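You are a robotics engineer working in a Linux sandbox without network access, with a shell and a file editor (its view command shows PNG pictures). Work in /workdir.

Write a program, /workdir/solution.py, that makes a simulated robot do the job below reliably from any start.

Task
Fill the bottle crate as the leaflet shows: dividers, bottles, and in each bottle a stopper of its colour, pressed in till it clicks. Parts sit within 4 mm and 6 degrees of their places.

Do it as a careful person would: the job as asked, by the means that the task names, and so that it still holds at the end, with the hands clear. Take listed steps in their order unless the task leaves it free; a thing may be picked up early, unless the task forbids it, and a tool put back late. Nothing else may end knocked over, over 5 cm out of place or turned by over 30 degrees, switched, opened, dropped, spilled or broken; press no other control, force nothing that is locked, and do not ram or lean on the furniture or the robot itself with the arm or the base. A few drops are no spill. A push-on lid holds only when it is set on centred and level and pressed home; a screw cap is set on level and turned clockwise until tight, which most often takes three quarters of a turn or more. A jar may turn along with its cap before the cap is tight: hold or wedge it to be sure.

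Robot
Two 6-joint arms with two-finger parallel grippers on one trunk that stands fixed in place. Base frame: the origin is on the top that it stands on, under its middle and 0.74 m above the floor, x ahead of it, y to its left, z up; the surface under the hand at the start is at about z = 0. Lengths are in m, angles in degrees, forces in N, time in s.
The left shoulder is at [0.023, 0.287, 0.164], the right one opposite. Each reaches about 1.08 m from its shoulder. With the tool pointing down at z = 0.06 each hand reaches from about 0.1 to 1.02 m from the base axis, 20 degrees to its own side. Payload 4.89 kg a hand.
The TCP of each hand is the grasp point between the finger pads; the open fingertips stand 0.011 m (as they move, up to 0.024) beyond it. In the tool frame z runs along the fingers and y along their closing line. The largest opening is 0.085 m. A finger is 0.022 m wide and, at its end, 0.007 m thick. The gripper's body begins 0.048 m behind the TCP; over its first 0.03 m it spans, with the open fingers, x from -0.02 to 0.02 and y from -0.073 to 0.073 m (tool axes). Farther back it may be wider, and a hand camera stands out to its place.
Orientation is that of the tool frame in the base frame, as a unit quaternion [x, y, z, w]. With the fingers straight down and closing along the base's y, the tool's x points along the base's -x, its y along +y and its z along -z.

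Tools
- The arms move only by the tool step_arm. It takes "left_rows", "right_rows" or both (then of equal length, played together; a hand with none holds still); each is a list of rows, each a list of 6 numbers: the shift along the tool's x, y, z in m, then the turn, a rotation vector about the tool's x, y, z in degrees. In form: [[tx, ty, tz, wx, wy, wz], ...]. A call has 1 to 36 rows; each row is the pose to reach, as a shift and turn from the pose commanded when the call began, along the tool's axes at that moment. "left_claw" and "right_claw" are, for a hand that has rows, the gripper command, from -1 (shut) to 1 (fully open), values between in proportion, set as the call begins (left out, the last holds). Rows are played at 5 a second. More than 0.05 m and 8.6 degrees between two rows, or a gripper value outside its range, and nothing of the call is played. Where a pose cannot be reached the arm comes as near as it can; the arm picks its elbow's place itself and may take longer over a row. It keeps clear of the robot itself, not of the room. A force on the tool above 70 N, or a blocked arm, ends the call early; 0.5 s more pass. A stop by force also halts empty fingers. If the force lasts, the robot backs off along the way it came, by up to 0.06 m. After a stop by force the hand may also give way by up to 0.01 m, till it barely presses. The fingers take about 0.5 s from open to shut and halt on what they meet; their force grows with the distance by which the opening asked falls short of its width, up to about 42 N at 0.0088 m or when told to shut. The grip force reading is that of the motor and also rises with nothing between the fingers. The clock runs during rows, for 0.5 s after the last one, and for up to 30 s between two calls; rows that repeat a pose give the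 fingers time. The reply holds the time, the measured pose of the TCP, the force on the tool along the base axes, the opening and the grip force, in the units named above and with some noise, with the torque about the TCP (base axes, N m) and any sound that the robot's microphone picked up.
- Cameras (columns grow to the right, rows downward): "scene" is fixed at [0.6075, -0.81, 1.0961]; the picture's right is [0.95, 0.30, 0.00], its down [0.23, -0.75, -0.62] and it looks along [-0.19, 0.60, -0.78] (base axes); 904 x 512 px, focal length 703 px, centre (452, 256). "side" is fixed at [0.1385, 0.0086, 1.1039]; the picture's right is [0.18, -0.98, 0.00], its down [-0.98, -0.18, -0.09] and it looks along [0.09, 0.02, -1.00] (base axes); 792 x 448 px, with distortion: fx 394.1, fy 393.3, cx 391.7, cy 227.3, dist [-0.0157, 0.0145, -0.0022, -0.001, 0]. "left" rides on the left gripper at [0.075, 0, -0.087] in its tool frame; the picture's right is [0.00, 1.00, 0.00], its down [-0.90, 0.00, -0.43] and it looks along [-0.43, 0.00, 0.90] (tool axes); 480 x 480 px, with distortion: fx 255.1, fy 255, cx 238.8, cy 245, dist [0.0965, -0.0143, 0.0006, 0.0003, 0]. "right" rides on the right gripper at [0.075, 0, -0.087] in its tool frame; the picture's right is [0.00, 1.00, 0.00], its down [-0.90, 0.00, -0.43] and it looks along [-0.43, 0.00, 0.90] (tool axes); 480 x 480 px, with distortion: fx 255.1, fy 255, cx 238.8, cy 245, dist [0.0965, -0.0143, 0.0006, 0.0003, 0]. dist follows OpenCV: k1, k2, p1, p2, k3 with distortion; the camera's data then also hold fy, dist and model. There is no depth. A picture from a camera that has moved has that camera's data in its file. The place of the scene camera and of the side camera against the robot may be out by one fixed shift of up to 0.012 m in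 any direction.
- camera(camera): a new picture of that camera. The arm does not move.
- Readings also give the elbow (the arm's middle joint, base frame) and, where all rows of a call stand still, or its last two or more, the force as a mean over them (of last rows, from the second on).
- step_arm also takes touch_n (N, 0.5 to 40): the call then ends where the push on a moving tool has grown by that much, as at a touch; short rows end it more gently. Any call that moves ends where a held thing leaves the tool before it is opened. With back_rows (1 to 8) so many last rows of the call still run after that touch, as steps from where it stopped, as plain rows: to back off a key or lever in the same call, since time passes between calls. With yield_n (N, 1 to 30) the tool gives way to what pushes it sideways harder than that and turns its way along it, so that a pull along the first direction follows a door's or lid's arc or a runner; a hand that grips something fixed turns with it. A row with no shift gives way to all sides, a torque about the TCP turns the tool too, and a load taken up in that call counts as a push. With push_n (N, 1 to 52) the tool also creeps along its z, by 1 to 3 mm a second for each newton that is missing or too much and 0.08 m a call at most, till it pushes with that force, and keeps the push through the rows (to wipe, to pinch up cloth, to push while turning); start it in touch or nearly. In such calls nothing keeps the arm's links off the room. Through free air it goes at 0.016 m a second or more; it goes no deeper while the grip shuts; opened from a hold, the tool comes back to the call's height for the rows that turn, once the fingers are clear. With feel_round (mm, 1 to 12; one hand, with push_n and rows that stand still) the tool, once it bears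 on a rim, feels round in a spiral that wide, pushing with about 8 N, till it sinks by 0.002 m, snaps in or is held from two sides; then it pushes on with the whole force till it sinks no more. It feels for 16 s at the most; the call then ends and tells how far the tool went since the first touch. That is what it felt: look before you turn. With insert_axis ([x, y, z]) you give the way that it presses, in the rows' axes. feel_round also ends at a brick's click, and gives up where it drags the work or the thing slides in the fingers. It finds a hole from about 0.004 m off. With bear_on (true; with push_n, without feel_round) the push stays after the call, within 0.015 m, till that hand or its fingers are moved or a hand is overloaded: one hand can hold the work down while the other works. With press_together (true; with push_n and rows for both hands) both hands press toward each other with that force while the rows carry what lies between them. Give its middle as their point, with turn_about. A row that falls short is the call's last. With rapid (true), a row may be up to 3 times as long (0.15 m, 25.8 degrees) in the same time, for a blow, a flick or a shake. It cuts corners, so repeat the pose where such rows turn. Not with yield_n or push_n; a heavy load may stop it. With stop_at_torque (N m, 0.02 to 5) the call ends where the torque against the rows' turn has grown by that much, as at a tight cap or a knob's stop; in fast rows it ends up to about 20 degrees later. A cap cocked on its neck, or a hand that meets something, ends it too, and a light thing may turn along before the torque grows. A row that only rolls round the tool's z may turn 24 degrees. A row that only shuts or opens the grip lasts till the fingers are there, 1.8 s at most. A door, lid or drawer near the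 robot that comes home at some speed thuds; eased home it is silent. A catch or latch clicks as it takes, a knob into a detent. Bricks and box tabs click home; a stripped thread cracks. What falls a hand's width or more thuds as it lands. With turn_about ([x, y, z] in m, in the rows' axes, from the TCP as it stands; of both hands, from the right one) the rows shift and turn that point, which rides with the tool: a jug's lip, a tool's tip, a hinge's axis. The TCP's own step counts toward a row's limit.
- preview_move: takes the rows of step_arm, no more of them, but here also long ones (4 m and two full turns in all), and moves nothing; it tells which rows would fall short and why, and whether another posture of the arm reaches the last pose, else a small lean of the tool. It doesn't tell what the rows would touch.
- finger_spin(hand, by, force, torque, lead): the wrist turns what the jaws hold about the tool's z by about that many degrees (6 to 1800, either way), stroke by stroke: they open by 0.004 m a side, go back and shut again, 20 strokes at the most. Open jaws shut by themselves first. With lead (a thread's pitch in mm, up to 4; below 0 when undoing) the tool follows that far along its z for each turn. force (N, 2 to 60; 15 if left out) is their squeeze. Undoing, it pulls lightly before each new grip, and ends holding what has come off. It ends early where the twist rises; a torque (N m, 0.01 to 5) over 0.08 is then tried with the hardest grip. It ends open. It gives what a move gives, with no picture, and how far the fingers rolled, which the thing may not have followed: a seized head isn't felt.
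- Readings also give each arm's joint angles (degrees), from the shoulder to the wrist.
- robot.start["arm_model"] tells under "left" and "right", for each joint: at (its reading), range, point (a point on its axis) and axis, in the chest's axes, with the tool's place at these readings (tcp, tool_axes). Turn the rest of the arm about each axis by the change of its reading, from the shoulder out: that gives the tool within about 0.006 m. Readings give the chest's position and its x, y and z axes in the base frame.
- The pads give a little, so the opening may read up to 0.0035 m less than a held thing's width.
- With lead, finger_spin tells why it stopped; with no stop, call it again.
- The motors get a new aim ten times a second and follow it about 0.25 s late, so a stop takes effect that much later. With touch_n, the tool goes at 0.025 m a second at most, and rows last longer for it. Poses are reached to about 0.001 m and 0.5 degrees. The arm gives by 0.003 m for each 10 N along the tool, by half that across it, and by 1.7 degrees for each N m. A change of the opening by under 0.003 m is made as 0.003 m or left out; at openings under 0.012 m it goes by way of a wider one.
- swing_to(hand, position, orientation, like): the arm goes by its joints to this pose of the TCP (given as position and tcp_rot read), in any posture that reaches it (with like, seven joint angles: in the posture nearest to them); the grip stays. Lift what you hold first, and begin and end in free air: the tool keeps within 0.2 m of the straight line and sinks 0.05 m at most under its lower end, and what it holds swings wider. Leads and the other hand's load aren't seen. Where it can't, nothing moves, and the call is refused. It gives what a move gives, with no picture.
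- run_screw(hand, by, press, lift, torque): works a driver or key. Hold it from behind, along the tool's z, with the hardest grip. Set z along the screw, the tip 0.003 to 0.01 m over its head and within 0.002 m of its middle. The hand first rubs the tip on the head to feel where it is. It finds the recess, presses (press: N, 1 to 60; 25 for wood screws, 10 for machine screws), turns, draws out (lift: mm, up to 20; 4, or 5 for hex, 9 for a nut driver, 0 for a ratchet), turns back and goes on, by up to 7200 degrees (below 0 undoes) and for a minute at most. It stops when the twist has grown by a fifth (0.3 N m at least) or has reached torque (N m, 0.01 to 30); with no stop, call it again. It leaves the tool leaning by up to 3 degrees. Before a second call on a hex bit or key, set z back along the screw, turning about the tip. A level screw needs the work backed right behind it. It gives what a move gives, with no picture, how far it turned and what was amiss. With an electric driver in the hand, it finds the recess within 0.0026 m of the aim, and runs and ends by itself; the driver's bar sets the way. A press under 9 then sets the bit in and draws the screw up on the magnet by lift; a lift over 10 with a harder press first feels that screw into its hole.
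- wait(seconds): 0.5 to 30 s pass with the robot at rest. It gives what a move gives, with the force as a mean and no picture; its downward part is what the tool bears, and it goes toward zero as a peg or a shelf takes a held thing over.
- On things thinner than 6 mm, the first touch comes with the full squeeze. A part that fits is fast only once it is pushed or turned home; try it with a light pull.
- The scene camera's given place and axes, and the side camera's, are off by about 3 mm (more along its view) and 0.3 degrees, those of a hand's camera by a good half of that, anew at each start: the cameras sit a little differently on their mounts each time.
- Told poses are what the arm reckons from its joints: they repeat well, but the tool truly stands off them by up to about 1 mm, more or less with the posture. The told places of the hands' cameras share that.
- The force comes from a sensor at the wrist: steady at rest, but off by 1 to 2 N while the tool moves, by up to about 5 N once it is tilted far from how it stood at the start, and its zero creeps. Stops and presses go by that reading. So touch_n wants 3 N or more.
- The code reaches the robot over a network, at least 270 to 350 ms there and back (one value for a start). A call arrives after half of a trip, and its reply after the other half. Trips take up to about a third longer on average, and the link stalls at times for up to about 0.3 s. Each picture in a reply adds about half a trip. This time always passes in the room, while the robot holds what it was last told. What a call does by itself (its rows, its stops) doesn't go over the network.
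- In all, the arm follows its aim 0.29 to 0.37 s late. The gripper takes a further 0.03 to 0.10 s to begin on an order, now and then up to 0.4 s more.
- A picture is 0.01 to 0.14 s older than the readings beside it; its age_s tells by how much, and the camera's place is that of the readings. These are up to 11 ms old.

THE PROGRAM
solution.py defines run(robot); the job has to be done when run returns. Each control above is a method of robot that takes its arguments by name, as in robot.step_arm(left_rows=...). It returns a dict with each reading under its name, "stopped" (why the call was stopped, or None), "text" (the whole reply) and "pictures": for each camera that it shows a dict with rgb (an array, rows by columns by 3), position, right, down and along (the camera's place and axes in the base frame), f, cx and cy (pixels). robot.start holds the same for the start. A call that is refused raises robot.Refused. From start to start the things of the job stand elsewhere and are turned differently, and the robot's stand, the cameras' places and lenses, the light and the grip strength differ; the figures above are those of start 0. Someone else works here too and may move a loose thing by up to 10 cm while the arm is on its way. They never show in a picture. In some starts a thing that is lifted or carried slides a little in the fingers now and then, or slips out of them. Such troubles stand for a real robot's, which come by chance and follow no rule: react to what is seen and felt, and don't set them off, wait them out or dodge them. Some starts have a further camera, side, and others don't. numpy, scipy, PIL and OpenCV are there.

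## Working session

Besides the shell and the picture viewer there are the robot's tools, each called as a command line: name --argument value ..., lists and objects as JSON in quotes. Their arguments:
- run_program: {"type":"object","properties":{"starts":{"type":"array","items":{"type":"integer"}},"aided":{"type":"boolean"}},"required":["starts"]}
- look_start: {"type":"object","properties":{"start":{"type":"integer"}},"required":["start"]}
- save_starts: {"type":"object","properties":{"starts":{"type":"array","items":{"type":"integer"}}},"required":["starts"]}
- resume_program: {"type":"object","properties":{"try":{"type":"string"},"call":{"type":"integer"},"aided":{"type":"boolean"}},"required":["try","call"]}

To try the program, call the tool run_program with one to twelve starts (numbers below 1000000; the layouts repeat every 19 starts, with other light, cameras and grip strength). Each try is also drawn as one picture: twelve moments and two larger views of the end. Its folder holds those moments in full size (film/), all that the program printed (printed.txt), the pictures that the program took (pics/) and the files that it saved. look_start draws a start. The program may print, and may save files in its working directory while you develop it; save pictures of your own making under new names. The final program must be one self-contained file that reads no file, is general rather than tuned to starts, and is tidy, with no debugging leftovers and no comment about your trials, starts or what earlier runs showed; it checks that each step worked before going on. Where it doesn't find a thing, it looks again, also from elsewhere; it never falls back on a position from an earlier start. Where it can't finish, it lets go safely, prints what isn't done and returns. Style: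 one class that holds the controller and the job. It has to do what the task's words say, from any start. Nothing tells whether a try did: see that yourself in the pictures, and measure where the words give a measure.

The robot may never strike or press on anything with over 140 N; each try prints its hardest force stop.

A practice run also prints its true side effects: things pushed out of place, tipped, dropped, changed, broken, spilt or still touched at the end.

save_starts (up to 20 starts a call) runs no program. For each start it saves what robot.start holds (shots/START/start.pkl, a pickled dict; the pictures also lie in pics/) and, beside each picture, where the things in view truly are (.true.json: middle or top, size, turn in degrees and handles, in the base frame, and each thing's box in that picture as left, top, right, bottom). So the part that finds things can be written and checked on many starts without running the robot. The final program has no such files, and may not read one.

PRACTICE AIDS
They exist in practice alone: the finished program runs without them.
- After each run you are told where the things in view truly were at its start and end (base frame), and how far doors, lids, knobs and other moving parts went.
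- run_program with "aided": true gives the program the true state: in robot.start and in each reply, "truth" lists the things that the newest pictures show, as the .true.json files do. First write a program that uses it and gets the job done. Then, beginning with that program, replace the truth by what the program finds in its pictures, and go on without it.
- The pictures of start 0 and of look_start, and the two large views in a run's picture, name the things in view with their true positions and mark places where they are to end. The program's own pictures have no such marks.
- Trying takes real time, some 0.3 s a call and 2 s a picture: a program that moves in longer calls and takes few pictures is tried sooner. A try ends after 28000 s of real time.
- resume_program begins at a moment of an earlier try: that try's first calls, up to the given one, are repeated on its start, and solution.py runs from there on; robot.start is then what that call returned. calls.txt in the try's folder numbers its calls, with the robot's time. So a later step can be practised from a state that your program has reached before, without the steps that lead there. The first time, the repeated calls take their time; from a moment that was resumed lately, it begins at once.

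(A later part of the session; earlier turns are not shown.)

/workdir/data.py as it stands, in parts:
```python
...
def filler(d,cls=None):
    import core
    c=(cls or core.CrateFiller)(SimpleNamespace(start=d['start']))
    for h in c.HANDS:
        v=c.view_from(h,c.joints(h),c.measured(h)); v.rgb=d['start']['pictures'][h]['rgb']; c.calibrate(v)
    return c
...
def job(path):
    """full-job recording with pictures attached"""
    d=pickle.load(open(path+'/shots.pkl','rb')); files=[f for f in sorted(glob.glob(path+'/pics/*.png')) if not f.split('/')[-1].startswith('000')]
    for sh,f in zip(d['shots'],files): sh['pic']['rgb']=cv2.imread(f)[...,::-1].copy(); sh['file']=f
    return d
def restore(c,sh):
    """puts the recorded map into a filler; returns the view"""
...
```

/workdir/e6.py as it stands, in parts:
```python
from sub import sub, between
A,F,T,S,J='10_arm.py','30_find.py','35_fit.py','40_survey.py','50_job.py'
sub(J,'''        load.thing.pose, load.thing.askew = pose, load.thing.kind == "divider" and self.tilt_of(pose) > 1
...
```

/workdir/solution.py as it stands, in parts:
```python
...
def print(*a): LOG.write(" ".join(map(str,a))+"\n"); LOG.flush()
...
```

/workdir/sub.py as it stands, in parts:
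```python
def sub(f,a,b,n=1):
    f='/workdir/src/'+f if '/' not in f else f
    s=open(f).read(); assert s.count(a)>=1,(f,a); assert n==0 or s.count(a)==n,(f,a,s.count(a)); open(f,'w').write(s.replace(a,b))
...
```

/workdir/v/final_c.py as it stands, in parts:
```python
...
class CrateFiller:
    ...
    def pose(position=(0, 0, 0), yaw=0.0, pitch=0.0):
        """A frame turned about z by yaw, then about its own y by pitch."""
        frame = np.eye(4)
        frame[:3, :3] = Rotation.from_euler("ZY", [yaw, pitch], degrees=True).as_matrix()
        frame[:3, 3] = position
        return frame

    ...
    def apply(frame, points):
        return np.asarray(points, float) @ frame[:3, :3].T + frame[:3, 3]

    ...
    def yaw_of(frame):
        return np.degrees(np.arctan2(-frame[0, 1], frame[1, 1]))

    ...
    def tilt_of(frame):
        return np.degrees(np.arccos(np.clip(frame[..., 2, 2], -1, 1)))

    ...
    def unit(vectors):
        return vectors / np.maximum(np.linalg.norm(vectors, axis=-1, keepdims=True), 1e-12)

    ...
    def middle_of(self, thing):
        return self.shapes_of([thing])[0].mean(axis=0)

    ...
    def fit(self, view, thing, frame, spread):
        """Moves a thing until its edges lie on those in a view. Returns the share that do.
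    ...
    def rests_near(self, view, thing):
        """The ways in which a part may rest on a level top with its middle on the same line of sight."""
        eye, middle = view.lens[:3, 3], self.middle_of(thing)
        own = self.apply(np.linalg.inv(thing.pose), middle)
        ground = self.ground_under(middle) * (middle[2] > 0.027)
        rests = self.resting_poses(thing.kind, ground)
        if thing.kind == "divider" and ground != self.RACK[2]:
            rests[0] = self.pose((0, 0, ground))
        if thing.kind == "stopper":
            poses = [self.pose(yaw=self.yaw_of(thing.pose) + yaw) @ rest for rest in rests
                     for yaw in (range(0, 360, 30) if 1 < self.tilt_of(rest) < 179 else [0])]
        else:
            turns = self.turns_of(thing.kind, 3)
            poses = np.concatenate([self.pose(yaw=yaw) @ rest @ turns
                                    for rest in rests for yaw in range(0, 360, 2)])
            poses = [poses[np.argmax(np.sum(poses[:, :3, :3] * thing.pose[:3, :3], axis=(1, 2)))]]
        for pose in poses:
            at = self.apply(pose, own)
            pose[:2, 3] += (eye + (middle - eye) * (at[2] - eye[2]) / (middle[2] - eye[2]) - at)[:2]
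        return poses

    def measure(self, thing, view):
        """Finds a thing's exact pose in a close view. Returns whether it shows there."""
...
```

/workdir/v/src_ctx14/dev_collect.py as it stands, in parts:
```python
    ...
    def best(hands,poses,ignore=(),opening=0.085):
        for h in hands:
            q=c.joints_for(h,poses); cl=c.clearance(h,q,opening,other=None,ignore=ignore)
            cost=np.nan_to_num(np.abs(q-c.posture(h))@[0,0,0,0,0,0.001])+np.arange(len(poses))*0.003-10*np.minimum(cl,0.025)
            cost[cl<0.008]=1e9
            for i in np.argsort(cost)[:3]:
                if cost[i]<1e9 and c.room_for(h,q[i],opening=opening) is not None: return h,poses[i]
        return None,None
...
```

```bash
cd /workdir && sed -n 255,318p src/50_job.py; cat src/dev_common.py src/dev_real_only.py; cat mk; ls runs | tr '\n' ' '
```

```text
        self.held[hand] = None
        self.set_fingers(hand, load.hold.opening)
        self.move(hand, self.backed_off(self.aim[hand], load.hold.hover))
        self.lose(hand, load.thing, "had to be let go where it was")

    def ways_out(self, part, ignore, target):
        """The best moves of a part over the table, each with its cost: those after which there is room
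        to take it, or else those toward the open. A divider follows the fingers in a gentle turn."""
        middle, spheres = self.middle_of(part), self.part_spheres(part)
        steps = np.array([np.r_[self.pose(yaw=yaw)[:3, 0], bend] * far
                          for yaw in range(0, 360, 20) for far in (0.025, 0.05, 0.09, 0.14)
                          for bend in (range(-400, 401, 200) if part.kind == "divider" else [0])])
        moves = np.array([[self.pose(middle + step[:3], step[3]) @ self.pose(-middle)
                           for step in np.linspace(0, last, 8)] for last in steps])
        poses, (low, high) = moves @ part.pose, self.table_edges
        centres = spheres[:, :3] @ poses[..., :3, :3].swapaxes(2, 3) + poses[..., None, :3, 3]
        inside = np.minimum(centres[..., :2] - low, high - centres[..., :2]).min(axis=-1) - 0.05
        rooms = np.minimum(self.room_at(centres, ignore), inside) - spheres[:, 3]
        least = rooms.min(axis=2)
        clashes = np.maximum(np.minimum(least[:, 0], 0.003) - least.min(axis=1), 0)
        goal = self.spots_near(part, self.pose())[0].pose[:3, 3]
        costs = (np.linalg.norm(steps * (5, 5, 0, 0.005), axis=1)
                 + 3 * np.linalg.norm(middle + steps[:, :3] - goal, axis=1) + 300 * clashes
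                 - 30 * np.minimum(rooms[:, -1], 0.05).mean(axis=1)
                 - 50 * np.minimum(least, 0.01).mean(axis=1))
        order, targets = np.argsort(costs), [target, *itertools.chain(*self.stands_for(part))]
        useful = (index for index in order[:50]
                  if clashes[index] < 0.003 and self.could_take(part, poses[index, -1], targets))
        return [(moves[index, -1], costs[index]) for index in list(itertools.islice(useful, 4)) or order[:4]]

    def pulls(self, part, target):
        """The ways to draw a part over the table, as options: under the fingertips, or a stopper also in
        any pinch that there is room for."""
        ignore, middle = [part, *self.things_under(part)], self.middle_of(part)
        spheres = self.part_spheres(part)
        top = np.max(self.apply(part.pose, spheres[:, :3])[:, 2] + spheres[:, 3])
        contacts = [(False, 0.04 * (part.kind == "divider"), top, 0, 3)]
        if part.kind == "stopper":
            low = self.bottom_of(part) + 0.008
            contacts += [(True, 0.048, low, aside, 50 * abs(aside)) for aside in (-0.008, 0, 0.008)]
        options = []
        for (move, cost), hand, (pinch, opening, height, aside, handicap) in itertools.product(
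                self.ways_out(part, ignore, target), self.HANDS, contacts):
            poses = [self.tool_pose((*middle[:2], height), yaw, lean)
                     @ self.pose((aside, 0, -self.fingertip(opening)))
                     for yaw in range(0, 360, 15) for lean in range(-30, 31, 15)]
            tracks = np.array([[self.raised(pose, 0.05), *self.between(pose, move @ pose, (0, 0.5, 1))]
                               for pose in poses])
            costs = self.rate(hand, tracks, opening=opening, ignore=ignore) + cost + handicap
            options += [self.option(hand, track, cost, opening, ignore, move=move, pinch=pinch)
                        for track, cost in zip(tracks, costs)]
        return options

    def drag(self, part, option):
        """Draws a part that lies too close to something away from it. Does nothing if a first close
        look at the part changes what is known of it."""
        hand, touch = option.hand, option.track[1]
        if not part.measured and self.measure(part, self.look(hand)):
            return
        if option.pinch:
            self.feel(hand, touch, 0.003, 4)
            self.set_fingers(hand, 0)
            self.feel(hand, self.raised(option.move @ self.aim[hand], 0.003), 0.004, 8)
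            self.set_fingers(hand, option.opening)

import pickle, time, traceback, builtins
LOG=open("log.txt","w")
def print(*a): LOG.write(" ".join(map(str,a))+"\n"); LOG.flush()
def r3(v,n=3): return np.round(np.array(v,float),n).tolist()
class Spy:
    """logs calls, keeps pictures"""
    def __init__(s,robot):
        s.r=robot; s.start=robot.start; s.Refused=robot.Refused; s.shots=[]; s.truth=robot.start.get('truth'); s.c=None; s.n=0; s.state=robot.start
    def step_arm(s,**k):
        r=s.r.step_arm(**k); s.n+=1; s.state=r
        h='left' if 'left_rows' in k else 'right'
        extra=[l for l in r['text'].split('\n') if not re.match(r'(t:|left|right|chest|truth)',l)]
        o={a:b for a,b in k.items() if 'rows' not in a}
        tgt=s.c.displaced(s.c.aim[h],np.array(k[h+'_rows'][-1])); m=s.c.pose(r[h+'_position']); m[:3,:3]=Rotation.from_quat(r[h+'_tcp_rot']).as_matrix()
        print(f"    #{s.n} t{r['t']} {h[0]} n{len(k[h+'_rows'])}",{a:round(b,2) for a,b in o.items()},r[h+'_position'],'e',r3(s.c.offset(tgt,m)*[1e3,1e3,1e3,1,1,1],1),'F',r[h+'_wrist_force'],'T',r[h+'_torque'],'w',r[h+'_gripper_width'],' | '.join(extra).replace(' hand): the force on the tool changed by as much as was asked; the commanded pose now lies on the row',') TOUCH')[:150])
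        return r
    def camera(s,camera):
        r=s.r.camera(camera=camera); s.n+=1; s.truth=r.get('truth'); c=s.c
        p=dict(r['pictures'][camera]); 
        p['rgb']=None
        L=c.held[camera]
        s.shots.append(dict(n=s.n,hand=camera,pic=p,truth=s.truth,tag=getattr(c,'tag',''),caller=[f.name for f in traceback.extract_stack()[-4:-1]],
            state={k:v for k,v in c.state.items() if k not in('pictures','truth','arm_model','text')},
            things=[(t.kind,t.colour,t.pose.copy(),t.serial) for t in c.things],flags={t.serial:(t.askew,t.measured,t.packed) for t in c.things},fallen=set(c.fallen),held=L and (L.thing.serial,L.grip.copy()),mount=c.mount[camera].copy()))
        print(f"    #{s.n} picture {len(s.shots)-1} {camera}")
        return r
    def preview_move(s,**k):
        r=s.r.preview_move(**k); s.n+=1
        if 'short' in r['text']: print('    PREVIEW',r['text'][:20],r['text'][r['text'].find('('):][:150])
        return r
    def __getattr__(s,k): return getattr(s.r,k)
def add(s,kind,colour,P):
    x=s.new_thing(kind,colour); x.pose=P; s.things.append(x); return x
class Logged:
    add=add
    def complete(s,seat):
        s.tag=f"{seat.kind} {seat.colour} {r3(seat.pose[:2,3])}"; print("STEP",s.tag,"cpu %.0f"%time.process_time()); ok=super().complete(seat); print("RESULT",s.tag,ok); return ok
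    def pick(s,o,spots): print('  pick',o.hand,o.part.kind,r3(o.part.pose[:2,3]),'lean %.0f cost %.2f'%(180-s.tilt_of(o.track[-1]),o.cost)); return super().pick(o,spots)
    def insert(s,*a): print('  insert'); return super().insert(*a)
    def put_down(s,*a): print('  put_down'); return super().put_down(*a)
    def advance(s,seat):
        try: return super().advance(seat)
        except (RuntimeError,s.robot.Refused): raise
        except Exception: print('CRASH',traceback.format_exc()); raise
    def drag(s,p,o): print('  drag',p.kind,r3(s.middle_of(p)),'by',r3(s.apply(o.move,s.middle_of(p))-s.middle_of(p)),'turn %.0f'%s.yaw_of(o.move),'pinch'*o.pinch,'cost %.2f'%o.cost); return super().drag(p,o)
    def press_home(s,*a): print('  press'); return super().press_home(*a)
def drive(robot,cls):
    spy=Spy(robot); c=cls(spy); spy.c=c
    try: c.run(); print('END t',c.state['t'],'cpu %.0f'%time.process_time())
    except Exception: print('CRASH',traceback.format_exc())
    if getattr(robot,'fake',0)!=1: pickle.dump(dict(shots=spy.shots,start=dict(robot.start)),open('shots.pkl','wb'))
    return c
class Real(Logged,CrateFiller):
    def true_of(s,thing,far=0.04):
        T=s.robot.truth or []
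        C=[t for t in T if t['name'].split()[-1]==thing.kind and thing.colour in(None,t['name'].split()[0])]
        d=[s.apply(thing.pose,[0,0,t['size'][2]/2])-t['centre'] for t in C]
        if not d: return None,None
        i=int(np.argmin([np.linalg.norm(v) for v in d]))
        return (C[i],d[i]) if np.linalg.norm(d[i])<far*(2 if thing.kind=='leaflet' else 1) else (None,None)
    def err(s,thing):
        t,d=s.true_of(thing)
        if t is None: return 'notruth'
        e=f"err {r3(d*1e3,1)} tilt {s.tilt_of(thing.pose):.1f}/{t['tilt']}"
        if thing.kind in('crate','divider'): e+=f" dyaw {(s.yaw_of(thing.pose)-t['yaw']+90)%180-90:.1f}"
        return e
    def study(s,view):
        before=list(s.things); super().study(view)
        nm=lambda x:f"{x.colour or ''} {x.kind}#{x.serial} {r3(x.pose[:2,3])}"
        for x in before:
            if x not in s.things: print('      gone',nm(x),s.err(x))
        for x in s.things:
            if x not in before: print('      new',nm(x),'askew'*x.askew,s.err(x),'GHOST' if s.robot.truth and s.true_of(x)[0] is None else '')
            elif x.askew: print('      askew',nm(x),len(x.clues),s.err(x))
    def fit(s,view,*a):
        r=super().fit(view,*a); view.shares=getattr(view,'shares',[])+[round(float(r),2)]; return r
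    def measure(s,thing,view):
        b=thing.pose.copy(); view.shares=[]; ok=super().measure(thing,view)
        print(f"  measure {thing.kind}#{thing.serial} {ok} share {max(view.shares,default=-1):.2f} moved {r3((thing.pose-b)[:3,3]*1e3,1)}",s.err(thing)); return ok
    def measure_load(s,hand,view):
        L=s.held[hand]; b=L.grip.copy(); view.shares=[]; r=super().measure_load(hand,view)
        print(f"  measure_load {L.thing.kind} {view.shares} change {r3(s.offset(b,L.grip)*[1e3,1e3,1e3,1,1,1],1)}",s.err(L.thing)); return r
    def calibrate(s,view):
        super().calibrate(view); print('  calibrate',view.hand,'%.2f'%s.mount_trust[view.hand],r3(s.offset(s.told_mount[view.hand],s.mount[view.hand])*[1e3,1e3,1e3,1,1,1],1))
CLS=Real
def run(robot): return drive(robot,CLS)
#!/bin/bash
# usage: ./mk [devtail [extra]]
cd /workdir
cat src/[0-8]*.py > core.py
if [ -n "$2" ]; then cat core.py src/dev_common.py src/dev_$1_only.py src/dev_$2_tail.py > solution.py
elif [ -n "$1" ]; then cat core.py src/dev_common.py src/dev_$1_only.py > solution.py; else cat core.py src/90_run.py > solution.py; fi
python3 -m py_compile solution.py
002_start1 003_start1 004_start1 005_start0 005_start3 005_start5 006_start0 007_start1 007_start13 007_start14 007_start17 007_start18 007_start2 007_start4 007_start7 007_start8 007_start9 008_start0 008_start1 008_start3 009_start0 010_start4 010_start5 010_start7 010_start9 011_start1 011_start4 011_start7 011_start9 012_start1 012_start4 012_start6 012_start7 012_start8 012_start9 013_start1 013_start6 014_start0 014_start1 014_start2 014_start3 014_start4 014_start5 015_start6 015_start7 015_start8 015_start9 016_start1 016_start10 016_start11 016_start3 016_start6 016_start7 016_start8 016_start9 017_start11 017_start12 017_start13 017_start14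 017_start15 017_start16 018_start11 018_start12 018_start13 018_start14 018_start15 018_start16 018_start17 018_start18 019_start6 020_start18 021_start18 022_start6 023_start19 023_start20 023_start21 023_start22 023_start23 023_start24 023_start25 023_start26 023_start27 023_start28 024_start23 025_start23 025_start29 026_start23 026_start30 027_start29 027_start30 027_start31 027_start32 027_start33 027_start34 027_start35 027_start36 027_start37 027_start38 028_start39 028_start40 028_start41 028_start42 029_start42 029_start43 029_start44 030_start41 030_start45 030_start46 030_start47 030_start48 030_start49 030_start50 030_start51 030_start52 030_start53 031_start51 032_start51 033_start51 034_start51 035_start46 036_start51 036_start53 037_start51 038_start51 039_start41 039_start51 039_start54 039_start55 039_start56 039_start57 040_start58 040_start59 040_start60 040_start61 040_start62 040_start63 040_start64 040_start65 040_start66 040_start67 041_start58 041_start62 041_start64 041_start66 042_start58 042_start59 042_start62 042_start63 042_start64 042_start65 042_start66 042_start67 042_start68 042_start69 042_start70 042_start75 043_start59 043_start64 043_start76 043_start77 044_start78 044_start79 044_start80 045_start81 045_start82 045_start83 045_start84 045_start85 045_start86 046_start80 046_start87 046_start88 047_start100 047_start101 047_start102 047_start103 047_start104 049_start100 049_start103 049_start89 049_start90 050_start105 050_start106 050_start107 050_start108 050_start109 052_start106 052_start91 052_start92 053_start93 053_start94 053_start95 053_start96 053_start97 053_start98 054_start110 054_start111 054_start112 054_start113 054_start114 055_start115 055_start116 055_start117 055_start118 055_start119 056_start118 057_start118 059_start118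 060_start118 061_start118 
```

```bash
cd /workdir && cat src/30_find.py
```

```text
    # ------------------------------------------------------------------ shapes

    @staticmethod
    def lathe(rings, count=40):
        turns = np.linspace(0, 2 * np.pi, count, endpoint=False)
        return np.array([(r * np.cos(t), r * np.sin(t), z) for r, z in rings for t in turns])

    @staticmethod
    def box(size, left=-0.5, right=0.5, low=0):
        return size * np.array(list(itertools.product((left, right), (-0.5, 0.5), (low, 1))))

    @classmethod
    @functools.cache
    def pieces_of(cls, kind, colour):
        """A thing as convex pieces, each (corners, material); the first one is the main one."""
        if kind == "bottle":
            return [(cls.lathe(cls.BOTTLE_BODY, 16), "milk" if colour == "cream" else colour),
                    (cls.lathe(cls.BOTTLE_NECK, 16), "paper")]
        if kind == "stopper":
            return [(cls.lathe(cls.STOPPER_HEAD, 16), colour), (cls.lathe(cls.STOPPER_SHANK, 16), "wood")]
        if kind == "divider":
            return [(cls.box(cls.DIVIDER, *part), "divider")
                    for part in ((-0.5, 0.5, 0.5), (-0.5, -0.03), (0.03, 0.5))]
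        if kind == "leaflet":
            shares = np.linspace(0, 1, 5)
            return [(cls.LEAFLET * [(x - 0.5, y - 0.5, z) for x in shares for y in shares
                                    for z in (0, y)], "paper")]
        return [(cls.box(getattr(cls, kind.upper())), "wood")]

    def shapes_of(self, things):
        return [self.apply(thing.pose, corners) for thing in things
                for corners, _ in self.pieces_of(thing.kind, thing.colour)]

    def middle_of(self, thing):
        return self.shapes_of([thing])[0].mean(axis=0)

    def bottom_of(self, thing):
        return np.concatenate(self.shapes_of([thing]))[:, 2].min()

    def resting_poses(self, kind, ground=0.0):
        """The ways in which a thing rests by itself on a level top, the usual one first."""
        if kind == "stopper":
            rests = (0, 0), (0.015, 90), (0.03, 180), (0.0065, self.STOPPER_LYING_TILT)
            return [self.pose((0, 0, ground + height), 0, tilt) for height, tilt in rests]
        if kind == "divider":
            on_end = self.pose((-self.DIVIDER[2] / 2, 0, ground + self.DIVIDER[0] / 2), 0, 90)
            flat = self.pose((0, 0, ground + 0.003), 0, 90) @ self.pose(yaw=90)
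            return [self.pose((0, 0, self.RACK_FLOOR)), flat, on_end]
        lying = self.pose((0, 0, ground + 0.025), 0, 90)
        return [self.pose((0, 0, ground)), lying][:1 + (kind == "bottle")]

    def ground_under(self, points):
        """The height of the level top that lies under each point: the table's or a wooden thing's."""
        heights = np.zeros(np.shape(points)[:-1])
        for thing in self.known("block") + self.known("rack") + self.known("crate"):
            size = getattr(self, thing.kind.upper())
            own = self.apply(np.linalg.inv(thing.pose), points)
            heights = np.where(np.all(np.abs(own[..., :2]) < size[:2] / 2, axis=-1), size[2], heights)
        return heights

    # ------------------------------------------------------------------ finding things by their outlines

    def clues(self, view, thing):
        """What a view says for each of a thing's materials, pixel by pixel, from -1 to 1.

        Pixels that the robot or another known thing accounts for say nothing. For a thing that has
        fallen they say a little against it, as it may just as well be in front. Pale materials may pass
        for one another, but a fallen stopper has to be told from the wood that it may lie on.
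        """
        others = [t for t in self.things if t is not thing
                  and (t.kind != "stopper" or thing.kind == "stopper" or t.packed or t in self.loads())]
        covered = np.uint8(self.paint(view, self.shapes_of(others)))
        covered = view.free & cv2.dilate(covered, np.ones((3, 3))).astype(bool)
        open_view = view.free & view.over_table & ~covered
        pale = self.PALE - {"wood"} if thing.fallen and thing.kind == "stopper" else self.PALE
        votes = []
        for _, material in self.pieces_of(thing.kind, thing.colour):
            alike = [t for t in others if t.kind == "leaflet" or any(
                {m, material} <= pale or m == material for _, m in self.pieces_of(t.kind, t.colour))]
            claimed = cv2.dilate(np.uint8(self.paint(view, self.shapes_of(alike))), np.ones((5, 5)))
            own = view.maps[material] * (view.free & (claimed == 0))
            own *= view.over_table | (material not in self.PALE)
            doubt = 0.25 * thing.fallen * covered * (1 - view.maps[material])
            votes.append(np.float32(own - view.maps["table"] * open_view - doubt))
        return SimpleNamespace(view=view, votes=votes, covered=covered,
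                               known=open_view | (np.abs(votes[0]) > 0.5 - 0.3 * thing.fallen))

    def outlines(self, view, thing, poses):
        """For each pose: a window of the picture, and the number of the piece seen at each of its pixels."""
        pieces = [corners @ poses[:, :3, :3].transpose(0, 2, 1) + poses[:, None, :3, 3]
                  for corners, _ in self.pieces_of(thing.kind, thing.colour)]
        eye, size = view.lens[:3, 3], np.array(view.free.shape[::-1])
        orders = np.argsort([-np.linalg.norm(piece.mean(axis=1) - eye, axis=1) for piece in pieces], axis=0)
        pixels = [self.project(view, piece) for piece in pieces]
        lows = np.clip(np.min([p.min(axis=1) for p in pixels], axis=0) - 7, 0, size - 1).astype(int)
        highs = np.clip(np.max([p.max(axis=1) for p in pixels], axis=0) + 8, 1, size).astype(int)
        for index, (low, high) in enumerate(zip(lows, highs)):
            labels = np.zeros((high - low)[::-1], np.uint8)
            for piece in orders[:, index]:
                self.fill(labels, pixels[piece][index] - low, int(piece) + 1)
            yield (slice(low[1], high[1]), slice(low[0], high[0])), labels

    def support(self, thing, poses, clues):
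        """The sum of the votes within a thing's outline, for each pose."""
        return np.sum([[sum(np.einsum("ij,ij->", votes[window], labels == piece)
                            for piece, votes in enumerate(clue.votes, 1))
                        for window, labels in self.outlines(clue.view, thing, poses)]
                       for clue in clues], axis=0)

    def judge(self, thing, clue):
        """How well a thing shows at its pose, and whether that is enough to believe in it."""
        view, main = clue.view, self.shapes_of([thing])[0]
        window, labels = next(self.outlines(view, thing, thing.pose[None]))
        area = cv2.contourArea(cv2.convexHull(np.float32(np.clip(self.project(view, main), -3000, 3000))))
        known, votes = clue.known[window], clue.votes[0][window]
        seen = min(np.sum(self.paint(view, [main])[window] & known) / (area + 9), 1)
        gap = cv2.distanceTransform(np.uint8(labels == 0), cv2.DIST_L2, 3)
        band = (gap > 2.5) & (gap < 7) & (known | clue.covered[window])
        inside, outside, spill = (np.sum(values[part]) / (np.sum(part) + 1) for values, part in (
            (votes, (labels == 1) & known), (votes - 0.5 * (clue.covered[window] & (votes < 0.5)), band),
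            (votes > 0.5, band)))
        least, most = {"leaflet": (0.15, 1), "stopper": (0.8, 0.12)}.get(thing.kind, (0.55, 0.3))
        fits = inside > 0.5 and outside < -0.35 and spill < most
        return SimpleNamespace(
            inside=inside, enough=seen > min(least, 0.4), fits=fits, sure=fits and seen > least,
            quality=seen ** 2 * inside * -outside / np.linalg.norm(main.mean(axis=0) - view.lens[:3, 3]))

    def guesses(self, thing, view, pixel):
        """For each way in which a thing may rest, random poses in which it would cover a pixel."""
        corners = self.pieces_of(thing.kind, thing.colour)[0][0]
        eye, ray = view.lens[:3, 3], view.lens[:3, :3] @ self.rays[view.hand][pixel[::-1]]
        upward = ray / min(ray[2], -0.1)
        rests = self.resting_poses(thing.kind)[:None if thing.kind == "stopper" or thing.askew else 1]
        count = 300 if thing.askew else 160 // len(rests)
        for index, rest in enumerate(rests + rests * thing.askew):
            steps = np.zeros((count, 6))
            steps[:, 5] = self.random.uniform(*(-115, -65) if thing.kind == "leaflet" else (-180, 180), count)
            poses = self.shifted(rest, steps, np.zeros(3))
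            if index >= len(rests):
                leans = self.random.normal(size=steps.shape) * (0, 0, 0, 25, 25, 0)
                poses = self.shifted(poses, leans, np.zeros(3))
                poses[:, 2, 3] = -np.min(poses[:, 2, :3] @ corners.T, axis=1)
            shares = self.random.dirichlet(np.full(len(corners), 3 / len(corners)), count)
            points = np.einsum("nij,nj->ni", poses[:, :3, :3], shares @ corners) + poses[:, :3, 3]
            seen, possible = eye + (points[:, 2:] - eye[2]) * upward, True
            if thing.fallen:
                rise = self.ground_under(seen + self.BLOCK[2] * upward) * self.random.integers(2, size=count)
                seen += rise[:, None] * upward
                possible = thing.askew | (self.ground_under(seen) == rise)
            poses[:, :3, 3] += seen - points
            possible &= np.all((poses[:, :2, 3] > (-0.08, -0.9)) & (poses[:, :2, 3] < 0.9), axis=1)
            if possible.any():
                yield poses[possible]

    @staticmethod
    def shifted(poses, steps, pivot):
        """Poses shifted, and turned about a point of their own frame, by steps in the base's axes."""
        result = np.array(np.broadcast_to(poses, (len(steps), 4, 4)))
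        arm = result[:, :3, :3] @ pivot
        result[:, :3, :3] = Rotation.from_rotvec(steps[:, 3:], degrees=True).as_matrix() @ result[:, :3, :3]
        result[:, :3, 3] += steps[:, :3] + arm - result[:, :3, :3] @ pivot
        return result

    def settle(self, thing, groups, clues, first_round=0):
        """Gives a thing the best pose that random steps lead to from any group of poses.

        Returns its support. The usual, upright way to rest wins a close call.
        """
        size = np.ptp(self.pieces_of(thing.kind, thing.colour)[0][0], axis=0).max()
        spread = np.repeat([min(0.2 * size, 0.03), min(1.2 / size, 30)], 3)
        spread[2:5] *= thing.askew
        kept, rounds = (4, np.arange(first_round, 6, 0.25)) if thing.askew else (3, range(first_round, 6))
        best = -np.inf
        for pool in groups:
            scores = self.support(thing, pool, clues)
            for step in rounds:
                keep = np.argsort(-scores)[:kept]
                fresh = self.variants(thing, np.resize(pool[keep], (10 * kept, 4, 4)),
                                      spread * 0.55 ** step, clues[0].view.lens[:3, 3])
                pool = np.r_[pool[keep], fresh]
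                scores = np.r_[scores[keep], self.support(thing, fresh, clues)]
            score = scores.max() * (1 if thing.askew or self.tilt_of(pool[0]) < 1 else 0.94)
            if score > best:
                best, thing.pose = score, pool[np.argmax(scores)]
        return best

    def variants(self, thing, poses, spread, eye):
        """Poses a random step away. A thing that lies askew also moves along the line of sight and
        is tried the other way round, but stays above the table."""
        corners = np.concatenate([piece for piece, _ in self.pieces_of(thing.kind, thing.colour)])
        centre = (corners.min(axis=0) + corners.max(axis=0)) / 2
        steps = self.random.normal(size=(len(poses), 6)) * spread
        if not thing.askew:
            return self.shifted(poses, steps, centre)
        steps *= self.random.uniform(size=steps.shape) < 0.6
        sight = self.unit(poses[:, :3, :3] @ centre + poses[:, :3, 3] - eye)
        steps[:, :3] = steps[:, :3] * (0.6, 0.6, 0) + sight * steps[:, 2:3] * 2
        steps[::15] = np.c_[np.zeros_like(sight), 180 * poses[:, :3, 1]][::15]
        poses = self.shifted(poses, steps, centre)
        lowest = np.min(poses[:, 2, :3] @ corners.T, axis=1) + poses[:, 2, 3]
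        poses[:, :3, 3] -= sight * np.minimum(lowest, 0)[:, None] / np.minimum(sight[:, 2:], -0.3)
        return poses

    def orient(self, thing, before, clues):
        """Settles which long edge of a fallen divider has the slot: the same as in the pose before,
        unless the clues speak against that more plainly than earlier ones did for it."""
        if thing.kind != "divider" or not thing.askew:
            return
        pieces, lead = [corners for corners, _ in self.pieces_of(thing.kind, thing.colour)], 0
        poses = sorted((thing.pose, thing.pose @ self.pose((0, 0, self.DIVIDER[2]), 0, 180)),
                       key=lambda pose: -pose[:3, 2] @ before[:3, 2])
        for clue in clues:
            same, turned = (self.paint(clue.view, self.apply(pose, pieces)) for pose in poses)
            solid, slot = (clue.votes[0][part & clue.view.free] for part in (same & ~turned, turned & ~same))
            if len(solid) and len(slot):
                lead += (solid.mean() - slot.mean()) * min(len(solid), len(slot))
        thing.pose = poses[int(lead < -thing.slot_trust)]
        thing.slot_trust = min(max(thing.slot_trust, abs(lead)), self.PLAIN_SLOT)

    def discover(self, view, kinds):
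        """Adds the things of these kinds, all of one material, that no known thing accounts for."""
        tried = np.zeros(view.free.shape, np.uint8)
        for _ in range(8):
            samples = [self.new_thing(kind, colour) for kind, colour in kinds]
            clues = [self.clues(view, sample) for sample in samples]
            patches = cv2.morphologyEx(np.uint8(clues[0].votes[0] > 0.5), cv2.MORPH_CLOSE, np.ones((3, 3)))
            ground = np.uint8((view.maps["table"] > 0.8) | clues[0].covered)
            beside_ground = cv2.dilate(ground, np.ones((25, 25)))
            depth = cv2.distanceTransform(patches, cv2.DIST_L2, 3) * (tried == 0) * beside_ground
            pixel = cv2.minMaxLoc(depth)[3]
            thinnest = {"divider": 1.8, "leaflet": 9, "stopper": 2.4 if samples[0].fallen else 4.5}
            if depth.max() < thinnest.get(samples[0].kind, 4.5):
                return
            cv2.circle(tried, pixel, int(4 * depth.max()) + 12, 1, -1)
            found = []
            for sample, clue in zip(samples, clues):
                score = self.settle(sample, self.guesses(sample, view, pixel), [clue])
                if sample.pose is not None:
                    verdict = self.judge(sample, clue)
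                    sample.quality, sample.clues = verdict.quality, [(verdict.quality, clue)]
                    if verdict.sure and self.has_edges(view, sample):
                        found.append((score, sample))
            if found:
                self.admit(max(found, key=lambda entry: entry[0])[1])

    def has_edges(self, view, thing):
        """Wood and paper may pass for a cream bottle by their colour, but not by their edges."""
        if (thing.kind, thing.colour) != ("bottle", "cream") or thing.askew:
            return True
        return self.fit(view, thing, thing.pose, np.array([0.003, 0.003, 0, 0, 0, 0])) > 0.58

    def overlap(self, first, second):
        """Whether two things claim the same spot."""
        small, large = sorted((first, second), key=lambda thing: self.KINDS.index(thing.kind))
        middle = self.middle_of(small)
        if first.askew or second.askew:
            return small.kind == large.kind and np.linalg.norm(middle - self.middle_of(large)) < 0.035
        on_top = self.bottom_of(small) > self.shapes_of([large])[0][:, 2].max() - 0.004
        if on_top or (small.kind, large.kind) == ("divider", "rack"):
            return False
        footprint = cv2.convexHull(np.float32(self.shapes_of([large])[0][:, :2] * 1000))
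        depth = cv2.pointPolygonTest(footprint, tuple(middle[:2] * 1000), True) / 1000
        return depth > (-0.012 if small.kind == large.kind else 0)

    def admit(self, thing, doubted=False):
        """Puts a thing on the map if it is on the table and no other has a better claim to its spot.

        The larger thing wins, as a part of it may look like a smaller one, unless it is in doubt.
        """
        low, high = self.table_edges
        rivals = [other for other in self.things if other not in self.loads() and self.overlap(thing, other)]
        beaten = any(self.KINDS.index(other.kind) >= self.KINDS.index(thing.kind)
                     or doubted and other.quality > thing.quality for other in rivals)
        if (np.all((thing.pose[:2, 3] > low) & (thing.pose[:2, 3] < high)) and not beaten
                and self.gap_to(self.shapes_of([thing])[0], self.fixed_solids()).min() > 0):
            self.things = [other for other in self.things if other not in rivals] + [thing]

    def recheck(self, view, thing):
        """Holds a known thing against a view. Returns False if the view casts doubt on it.

        Its pose is made to suit its best views. If it is plainly not at its place, it is forgotten.
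        The mere edge of a divider is too thin to judge by its colour.
        """
        sight = self.unit(self.middle_of(thing) - view.lens[:3, 3])
        if thing.kind == "divider" and not thing.askew and abs(sight @ thing.pose[:3, 1]) < 0.08:
            return True
        clue = self.clues(view, thing)
        old = self.judge(thing, clue)
        best = sorted(thing.clues, key=lambda entry: -entry[0])[:3]
        if not old.enough or old.fits and (thing.measured or len(best) == 3 and old.quality < best[2][0]):
            return True
        before = thing.pose
        for views in ([(0, clue), *best], [(0, clue)]):
            groups = [before[None]]
            if thing.askew and len(views) > 1:
                pixel = np.clip(self.project(best[0][1].view, self.middle_of(thing)), 0, len(view.free) - 1)
                groups += self.guesses(thing, best[0][1].view, tuple(np.int32(pixel)))
            self.settle(thing, groups, [c for _, c in views], 1 - thing.askew)
            new = self.judge(thing, clue)
            if new.fits and (len(views) > 1 or new.sure and old.inside < 0.5):
                self.orient(thing, before, [c for _, c in views])
                thing.clues = [(new.quality if c is clue else q, c) for q, c in views]
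                thing.quality, thing.measured = max(q for q, _ in thing.clues), False
                return True
        thing.pose = before
        if old.inside < -0.3 and not new.fits:
            self.forget(thing)
        return new.fits or thing not in self.things

    def study(self, view):
        """Brings the map up to date. A thing in doubt stays only if nothing better takes its place.

        Until the crate is found, the smaller wooden things are in doubt: they may be parts of it.
        """
        self.classify(view)
        self.chart(view)
        doubted = [thing for thing in list(self.things)
                   if thing not in self.loads() and not thing.packed and not self.recheck(view, thing)]
        crate_found = any(crate not in doubted for crate in self.known("crate"))
        if not crate_found:
            doubted += [thing for thing in self.known("block") + self.known("rack") if thing not in doubted]
        contents = [thing for thing in self.things if thing.packed and not crate_found]
        self.things = [thing for thing in self.things if thing not in doubted + contents]
        wooden = [(kind, None) for kind in ("crate", "block", "rack")]
        groups = [[("bottle", "red")], [("bottle", "green")], [("divider", None)],
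                  wooden + [("bottle", "cream")], [("leaflet", None)], [("bottle", "cream")]]
        for kinds in groups:
            self.discover(view, kinds)
        for thing in doubted:
            if thing.kind != "stopper":
                self.admit(thing, doubted=thing.kind != "leaflet")
        self.things += contents
        self.follow_crate()
        for colour in self.COLUMNS:
            self.discover(view, [("stopper", colour)])
        for thing in doubted:
            if thing.kind == "stopper":
                self.admit(thing, doubted=True)
```

```bash
cd /workdir && ./mk real >/dev/null; cp v/final_c.py solution.py; cat > t_graze.py <<'E'
import sys,glob,os
from data import *
np.set_printoptions(suppress=True,linewidth=200,precision=2)
for path in sys.argv[1:]:
    if not os.path.exists(path+'/shots.pkl'): continue
    try: d=job(path)
    except Exception as e: continue
    c=None
    for i,sh in enumerate(d['shots']):
        if not sh['tag'].startswith('stopper') or 'pick' not in sh['caller'][-2:] or not sh['truth'] or 'flags' not in sh: continue
        c=c or filler(d)
        v=restore(c,sh)
        for x in c.things: x.askew,x.measured,x.packed=sh['flags'][x.serial]
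        S=[x for x in c.things if x.kind=='stopper' and not x.packed]
        aim=c.apply(v.tool,(0,0,0.055))
        x=min(S,key=lambda x:np.linalg.norm(x.pose[:3,3]-aim))
        T=[t for t in sh['truth'] if t['name'].endswith('stopper')]
        if not T: continue
        m=c.apply(x.pose,(0,0,0.015)); t=min(T,key=lambda t:np.linalg.norm(m-t['centre']))
        if np.linalg.norm(m-t['centre'])>0.03: continue
        sight=c.unit(v.lens[:3,3]-c.middle_of(x)); el=np.degrees(np.arcsin(sight[2])); along=abs(sight@x.pose[:3,2])
        b=c.tilt_of(x.pose); was=x.measured
        log=[]; fit=type(c).fit
        def spy(view,thing,*a):
            s=fit(c,view,thing,*a); log.append((s,c.tilt_of(thing.pose))); return s
        c.fit=spy; ok=c.measure(x,v); del c.fit
        a=c.tilt_of(x.pose); best={}
        for s,tt in log: best[int(round(tt))]=round(max(best.get(int(round(tt)),0),s),2)
        e=(c.apply(x.pose,(0,0,0.015))-t['centre'])*1e3
        print(path[5:],i,x.colour,'el %.0f along %.2f was %d before %.0f after %.0f true %.0f ok %d'%(el,along,was,b,a,t['tilt'],ok),best,e.round(1),'WRONG'*int(abs(a-t['tilt'])>12),'PRIORWRONG'*int(abs(b-t['tilt'])>12),flush=True)
E
export OMP_NUM_THREADS=1; (python3 t_graze.py runs/04[0-3]_* > v/g1.txt 2>&1 &  python3 t_graze.py runs/04[4-9]_* runs/05[0-3]_* > v/g2.txt 2>&1; wait); cat v/g1.txt v/g2.txt | wc -l; cat v/g1.txt v/g2.txt | grep -v "before 0 after 0 true 0" | head -120
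```

```text
154
040_start59 84 green el 33 along 1.00 was 0 before 62 after 62 true 62 ok 1 {0: np.float64(0.5), 90: np.float64(0.62), 180: np.float64(0.6), 62: np.float64(0.9)} [-0.4  0.2  0.5]  
040_start67 41 red el 65 along 0.91 was 0 before 0 after 62 true 61 ok 1 {0: np.float64(0.52), 90: np.float64(0.61), 180: np.float64(0.55), 62: np.float64(0.82)} [-0.3 -0.3  0.5]  PRIORWRONG
040_start67 42 red el 64 along 0.81 was 1 before 62 after 62 true 61 ok 1 {0: np.float64(0.56), 90: np.float64(0.52), 180: np.float64(0.58), 62: np.float64(0.69)} [ 1.4 -0.4  0.5]  
045_start84 38 cream el 36 along 0.58 was 0 before 180 after 180 true 180 ok 1 {0: np.float64(0.48), 90: np.float64(0.58), 180: np.float64(0.84), 62: np.float64(0.63)} [-0.4 -0.2  0. ]  
045_start84 41 cream el 71 along 0.33 was 1 before 90 after 90 true 90 ok 1 {0: np.float64(0.5), 90: np.float64(0.86), 180: np.float64(0.49), 62: np.float64(0.53)} [-0.6 -1.6  0. ]  
045_start86 48 green el 69 along 0.36 was 0 before 90 after 90 true 90 ok 1 {0: np.float64(0.48), 90: np.float64(0.82), 180: np.float64(0.55), 62: np.float64(0.75)} [-0.4 -1.8  0. ]  
045_start86 51 green el 20 along 0.94 was 1 before 90 after 62 true 90 ok 1 {0: np.float64(0.43), 90: np.float64(0.65), 180: np.float64(0.58), 62: np.float64(0.8)} [-0.7  1.4 -1.5] WRONG 
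045_start86 52 green el 18 along 0.98 was 1 before 62 after 62 true 90 ok 1 {0: np.float64(0.47), 90: np.float64(0.65), 180: np.float64(0.49), 62: np.float64(0.83)} [-0.3  3.7 -1.5] WRONG PRIORWRONG
049_start100 37 cream el 65 along 0.43 was 0 before 90 after 90 true 90 ok 1 {0: np.float64(0.51), 90: np.float64(0.79), 180: np.float64(0.55), 62: np.float64(0.79)} [-0.1  0.   0. ]  
049_start100 40 cream el 56 along 0.56 was 1 before 90 after 90 true 90 ok 1 {0: np.float64(0.6), 90: np.float64(0.82), 180: np.float64(0.65), 62: np.float64(0.61)} [-0.8 -0.7  0. ]  
049_start103 42 cream el 72 along 0.17 was 1 before 62 after 62 true 61 ok 1 {0: np.float64(0.5), 90: np.float64(0.61), 180: np.float64(0.52), 62: np.float64(0.88)} [0.8 0.3 0.5]  
049_start103 45 cream el 71 along 0.33 was 1 before 90 after 90 true 90 ok 1 {0: np.float64(0.52), 90: np.float64(0.83), 180: np.float64(0.41), 62: np.float64(0.47)} [1.8 0.2 0. ]  
049_start103 55 red el 79 along 0.64 was 0 before 62 after 90 true 90 ok 1 {0: np.float64(0.41), 90: np.float64(0.86), 180: np.float64(0.52), 62: np.float64(0.48)} [ 0.6 -0.3  0. ]  PRIORWRONG
049_start103 56 red el 64 along 0.43 was 1 before 90 after 90 true 90 ok 1 {0: np.float64(0.52), 90: np.float64(0.76), 180: np.float64(0.51), 62: np.float64(0.72)} [0.8 1.7 0. ]  
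049_start103 59 red el 71 along 0.33 was 1 before 90 after 90 true 90 ok 1 {0: np.float64(0.53), 90: np.float64(0.86), 180: np.float64(0.42), 62: np.float64(0.46)} [0.  1.4 0. ]  
049_start103 61 red el 21 along 0.36 was 0 before 180 after 180 true 180 ok 1 {0: np.float64(0.22), 90: np.float64(0.48), 180: np.float64(0.82), 62: np.float64(0.44)} [-1.6  2.1  0. ]  
049_start103 64 red el 20 along 0.94 was 1 before 90 after 62 true 90 ok 1 {0: np.float64(0.37), 90: np.float64(0.79), 180: np.float64(0.54), 62: np.float64(0.82)} [ 7.   1.5 -1.5] WRONG 
049_start103 65 red el 17 along 0.98 was 1 before 62 after 62 true 90 ok 1 {0: np.float64(0.29), 90: np.float64(0.79), 180: np.float64(0.51), 62: np.float64(0.84)} [ 6.4  1.4 -1.5] WRONG PRIORWRONG
049_start103 76 green el 65 along 0.91 was 0 before 0 after 62 true 61 ok 1 {0: np.float64(0.45), 90: np.float64(0.53), 180: np.float64(0.48), 62: np.float64(0.63)} [0.4 1.  0.5]  PRIORWRONG
049_start103 77 green el 49 along 0.93 was 1 before 62 after 62 true 61 ok 1 {0: np.float64(0.53), 90: np.float64(0.56), 180: np.float64(0.57), 62: np.float64(0.62)} [-0.2 -1.6  0.5]  
049_start89 41 cream el 20 along 0.94 was 1 before 90 after 62 true 90 ok 1 {0: np.float64(0.3), 90: np.float64(0.77), 180: np.float64(0.49), 62: np.float64(0.85)} [-2.6 -4.3 -1.5] WRONG 
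049_start89 42 cream el 18 along 0.98 was 1 before 62 after 62 true 90 ok 1 {0: np.float64(0.35), 90: np.float64(0.77), 180: np.float64(0.46), 62: np.float64(0.82)} [-3.6 -3.8 -1.5] WRONG PRIORWRONG
049_start89 45 cream el 36 along 0.59 was 0 before 180 after 180 true 180 ok 1 {0: np.float64(0.49), 90: np.float64(0.54), 180: np.float64(0.83), 62: np.float64(0.61)} [ 0.1 -0.7  0. ]  
049_start89 48 cream el 20 along 0.94 was 1 before 90 after 62 true 90 ok 1 {0: np.float64(0.33), 90: np.float64(0.74), 180: np.float64(0.5), 62: np.float64(0.85)} [-0.8 -6.1 -1.5] WRONG 
049_start89 49 cream el 33 along 1.00 was 1 before 62 after 62 true 90 ok 1 {0: np.float64(0.54), 90: np.float64(0.7), 180: np.float64(0.5), 62: np.float64(0.78)} [-1.  -3.9 -1.5] WRONG PRIORWRONG
049_start89 52 cream el 48 along 0.94 was 0 before 62 after 90 true 90 ok 1 {0: np.float64(0.57), 90: np.float64(0.78), 180: np.float64(0.53), 62: np.float64(0.59)} [ 0.6 -0.4  0. ]  PRIORWRONG
049_start89 53 cream el 50 along 0.64 was 1 before 90 after 90 true 90 ok 1 {0: np.float64(0.67), 90: np.float64(0.79), 180: np.float64(0.56), 62: np.float64(0.61)} [ 0.6 -0.2  0. ]  
049_start89 56 cream el 71 along 0.32 was 1 before 90 after 90 true 90 ok 1 {0: np.float64(0.5), 90: np.float64(0.83), 180: np.float64(0.31), 62: np.float64(0.46)} [-0.2 -1.7  0. ]  
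049_start89 61 red el 65 along 0.90 was 0 before 0 after 62 true 62 ok 1 {0: np.float64(0.53), 90: np.float64(0.6), 180: np.float64(0.39), 62: np.float64(0.84)} [ 0.8 -1.6  0.5]  PRIORWRONG
049_start89 62 red el 81 along 0.33 was 0 before 62 after 62 true 62 ok 1 {0: np.float64(0.62), 90: np.float64(0.64), 180: np.float64(0.58), 62: np.float64(0.86)} [ 0.2 -1.1  0.5]  
049_start89 65 red el 72 along 0.95 was 0 before 180 after 180 true 180 ok 1 {0: np.float64(0.66), 90: np.float64(0.78), 180: np.float64(0.87), 62: np.float64(0.64)} [ -2.3  -8.5 -20. ]  
049_start89 73 red el 36 along 0.59 was 0 before 180 after 62 true 180 ok 1 {0: np.float64(0.57), 90: np.float64(0.73), 180: np.float64(0.67), 62: np.float64(0.77)} [-22.6 -12.4 -21.5] WRONG 
049_start89 75 red el 66 along 0.41 was 0 before 90 after 90 true 90 ok 1 {0: np.float64(0.54), 90: np.float64(0.84), 180: np.float64(0.57), 62: np.float64(0.58)} [1.5 0.2 0. ]  
049_start89 78 red el 20 along 0.94 was 1 before 90 after 62 true 90 ok 1 {0: np.float64(0.43), 90: np.float64(0.58), 180: np.float64(0.57), 62: np.float64(0.72)} [-0.   4.5 -1.5] WRONG 
049_start89 79 red el 17 along 0.98 was 1 before 62 after 90 true 90 ok 1 {0: np.float64(0.49), 90: np.float64(0.75), 180: np.float64(0.51), 62: np.float64(0.7)} [-0.3 -3.4  0. ]  PRIORWRONG
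049_start89 80 red el 20 along 0.94 was 1 before 90 after 62 true 90 ok 1 {0: np.float64(0.43), 90: np.float64(0.65), 180: np.float64(0.57), 62: np.float64(0.78)} [ 0.1  4.1 -1.5] WRONG 
049_start89 81 red el 17 along 0.98 was 1 before 62 after 62 true 90 ok 1 {0: np.float64(0.46), 90: np.float64(0.57), 180: np.float64(0.45), 62: np.float64(0.72)} [ 0.2  4.7 -1.5] WRONG PRIORWRONG
049_start89 83 red el 36 along 0.59 was 0 before 180 after 180 true 180 ok 1 {0: np.float64(0.55), 90: np.float64(0.55), 180: np.float64(0.76), 62: np.float64(0.61)} [ 1.  -0.1 -0. ]  
049_start89 86 red el 71 along 0.32 was 1 before 90 after 90 true 90 ok 1 {0: np.float64(0.52), 90: np.float64(0.82), 180: np.float64(0.55), 62: np.float64(0.56)} [ 0.2 -0.8  0. ]  
049_start90 54 red el 64 along 0.44 was 0 before 90 after 62 true 61 ok 1 {0: np.float64(0.52), 90: np.float64(0.63), 180: np.float64(0.59), 62: np.float64(0.83)} [ 0.  -0.2  0.5]  PRIORWRONG
049_start90 55 red el 48 along 0.94 was 1 before 62 after 62 true 61 ok 1 {0: np.float64(0.49), 90: np.float64(0.6), 180: np.float64(0.57), 62: np.float64(0.68)} [ 0.2 -0.2  0.5]  
```

```bash
cd /workdir && python3 - <<'E'
from sub import *
sub('35_fit.py','''        """The ways in which a part may rest on a level top with its middle on the same line of sight."""
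''','''        """The ways in which a part may rest on a level top with its middle on the same line of sight.

        From low down they look much alike for a stopper, so one that has been measured keeps its way.
        """
''')
sub('35_fit.py','''        if thing.kind == "stopper":
            poses = [self.pose(yaw=self.yaw_of(thing.pose) + yaw) @ rest for rest in rests
''','''        if thing.kind == "stopper":
            if thing.measured and self.unit(eye - middle)[2] < 0.4:
                rests = [min(rests, key=lambda rest: abs(self.tilt_of(rest) - self.tilt_of(thing.pose)))]
            poses = [self.pose(yaw=self.yaw_of(thing.pose) + yaw) @ rest for rest in rests
''')
E
./mk real; cp v/final_c.py solution.py; export OMP_NUM_THREADS=1; python3 t_graze.py runs/045_start86 runs/049_start103 runs/049_start89 | grep -E "el (1|2)[0-9] "; grep -n "measured" src/*.py | grep -v "self.measured\|dev_"
```

```text
045_start86 51 green el 20 along 0.94 was 1 before 90 after 90 true 90 ok 1 {90: np.float64(0.61)} [-0.8 -1.8  0. ]  
045_start86 52 green el 18 along 0.98 was 1 before 62 after 62 true 90 ok 1 {62: np.float64(0.83)} [-0.3  3.7 -1.5] WRONG PRIORWRONG
049_start103 61 red el 21 along 0.36 was 0 before 180 after 180 true 180 ok 1 {0: np.float64(0.22), 90: np.float64(0.48), 180: np.float64(0.82), 62: np.float64(0.44)} [-1.6  2.1  0. ]  
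049_start103 64 red el 20 along 0.94 was 1 before 90 after 90 true 90 ok 1 {90: np.float64(0.78)} [1.3 1.  0. ]  
049_start103 65 red el 17 along 0.98 was 1 before 62 after 62 true 90 ok 1 {62: np.float64(0.84)} [ 6.4  1.4 -1.5] WRONG PRIORWRONG
049_start89 41 cream el 20 along 0.94 was 1 before 90 after 90 true 90 ok 1 {90: np.float64(0.76)} [ 1.2 -0.2  0. ]  
049_start89 42 cream el 18 along 0.98 was 1 before 62 after 62 true 90 ok 1 {62: np.float64(0.81)} [-3.6 -3.7 -1.5] WRONG PRIORWRONG
049_start89 48 cream el 20 along 0.94 was 1 before 90 after 90 true 90 ok 1 {90: np.float64(0.76)} [-0.1 -0.6  0. ]  
049_start89 78 red el 20 along 0.94 was 1 before 90 after 90 true 90 ok 1 {90: np.float64(0.57)} [ 0.3 -1.3  0. ]  
049_start89 79 red el 17 along 0.98 was 1 before 62 after 62 true 90 ok 1 {62: np.float64(0.69)} [ 0.1  4.2 -1.5] WRONG PRIORWRONG
049_start89 80 red el 20 along 0.94 was 1 before 90 after 90 true 90 ok 1 {90: np.float64(0.66)} [-0.3 -1.7  0. ]  
049_start89 81 red el 17 along 0.98 was 1 before 62 after 62 true 90 ok 1 {62: np.float64(0.7)} [ 0.1  4.7 -1.5] WRONG PRIORWRONG
src/00_head.py:18:    The hand cameras keep a map of the things on the table. Each part is measured from close by before
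src/10_arm.py:63:    def measured(self, hand):
src/30_find.py:291:        if not old.enough or old.fits and (thing.measured or len(best) == 3 and old.quality < best[2][0]):
src/30_find.py:304:                thing.quality, thing.measured = max(q for q, _ in thing.clues), False
src/35_fit.py:138:        From low down they look much alike for a stopper, so one that has been measured keeps its way.
src/35_fit.py:147:            if thing.measured and self.unit(eye - middle)[2] < 0.4:
src/35_fit.py:185:        thing.measured = shares[best] > (0.65 if thing.kind == "divider" else 0.48)
src/35_fit.py:186:        thing.pose, thing.misses = (poses[best], 0) if thing.measured else (before, thing.misses)
src/35_fit.py:187:        if thing.measured:
src/35_fit.py:190:        return thing.measured
src/40_survey.py:8:                               quality=0, clues=[], misses=0, measured=False, fallen=fallen,
src/40_survey.py:24:        return thing.askew and not thing.measured and len(thing.clues) < 3
src/40_survey.py:43:            elif not crate.measured:
src/50_job.py:312:        if not part.measured and self.measure(part, self.look(hand)):
src/50_job.py:322:        part.pose, part.clues, part.measured = option.move @ part.pose, [], False
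```

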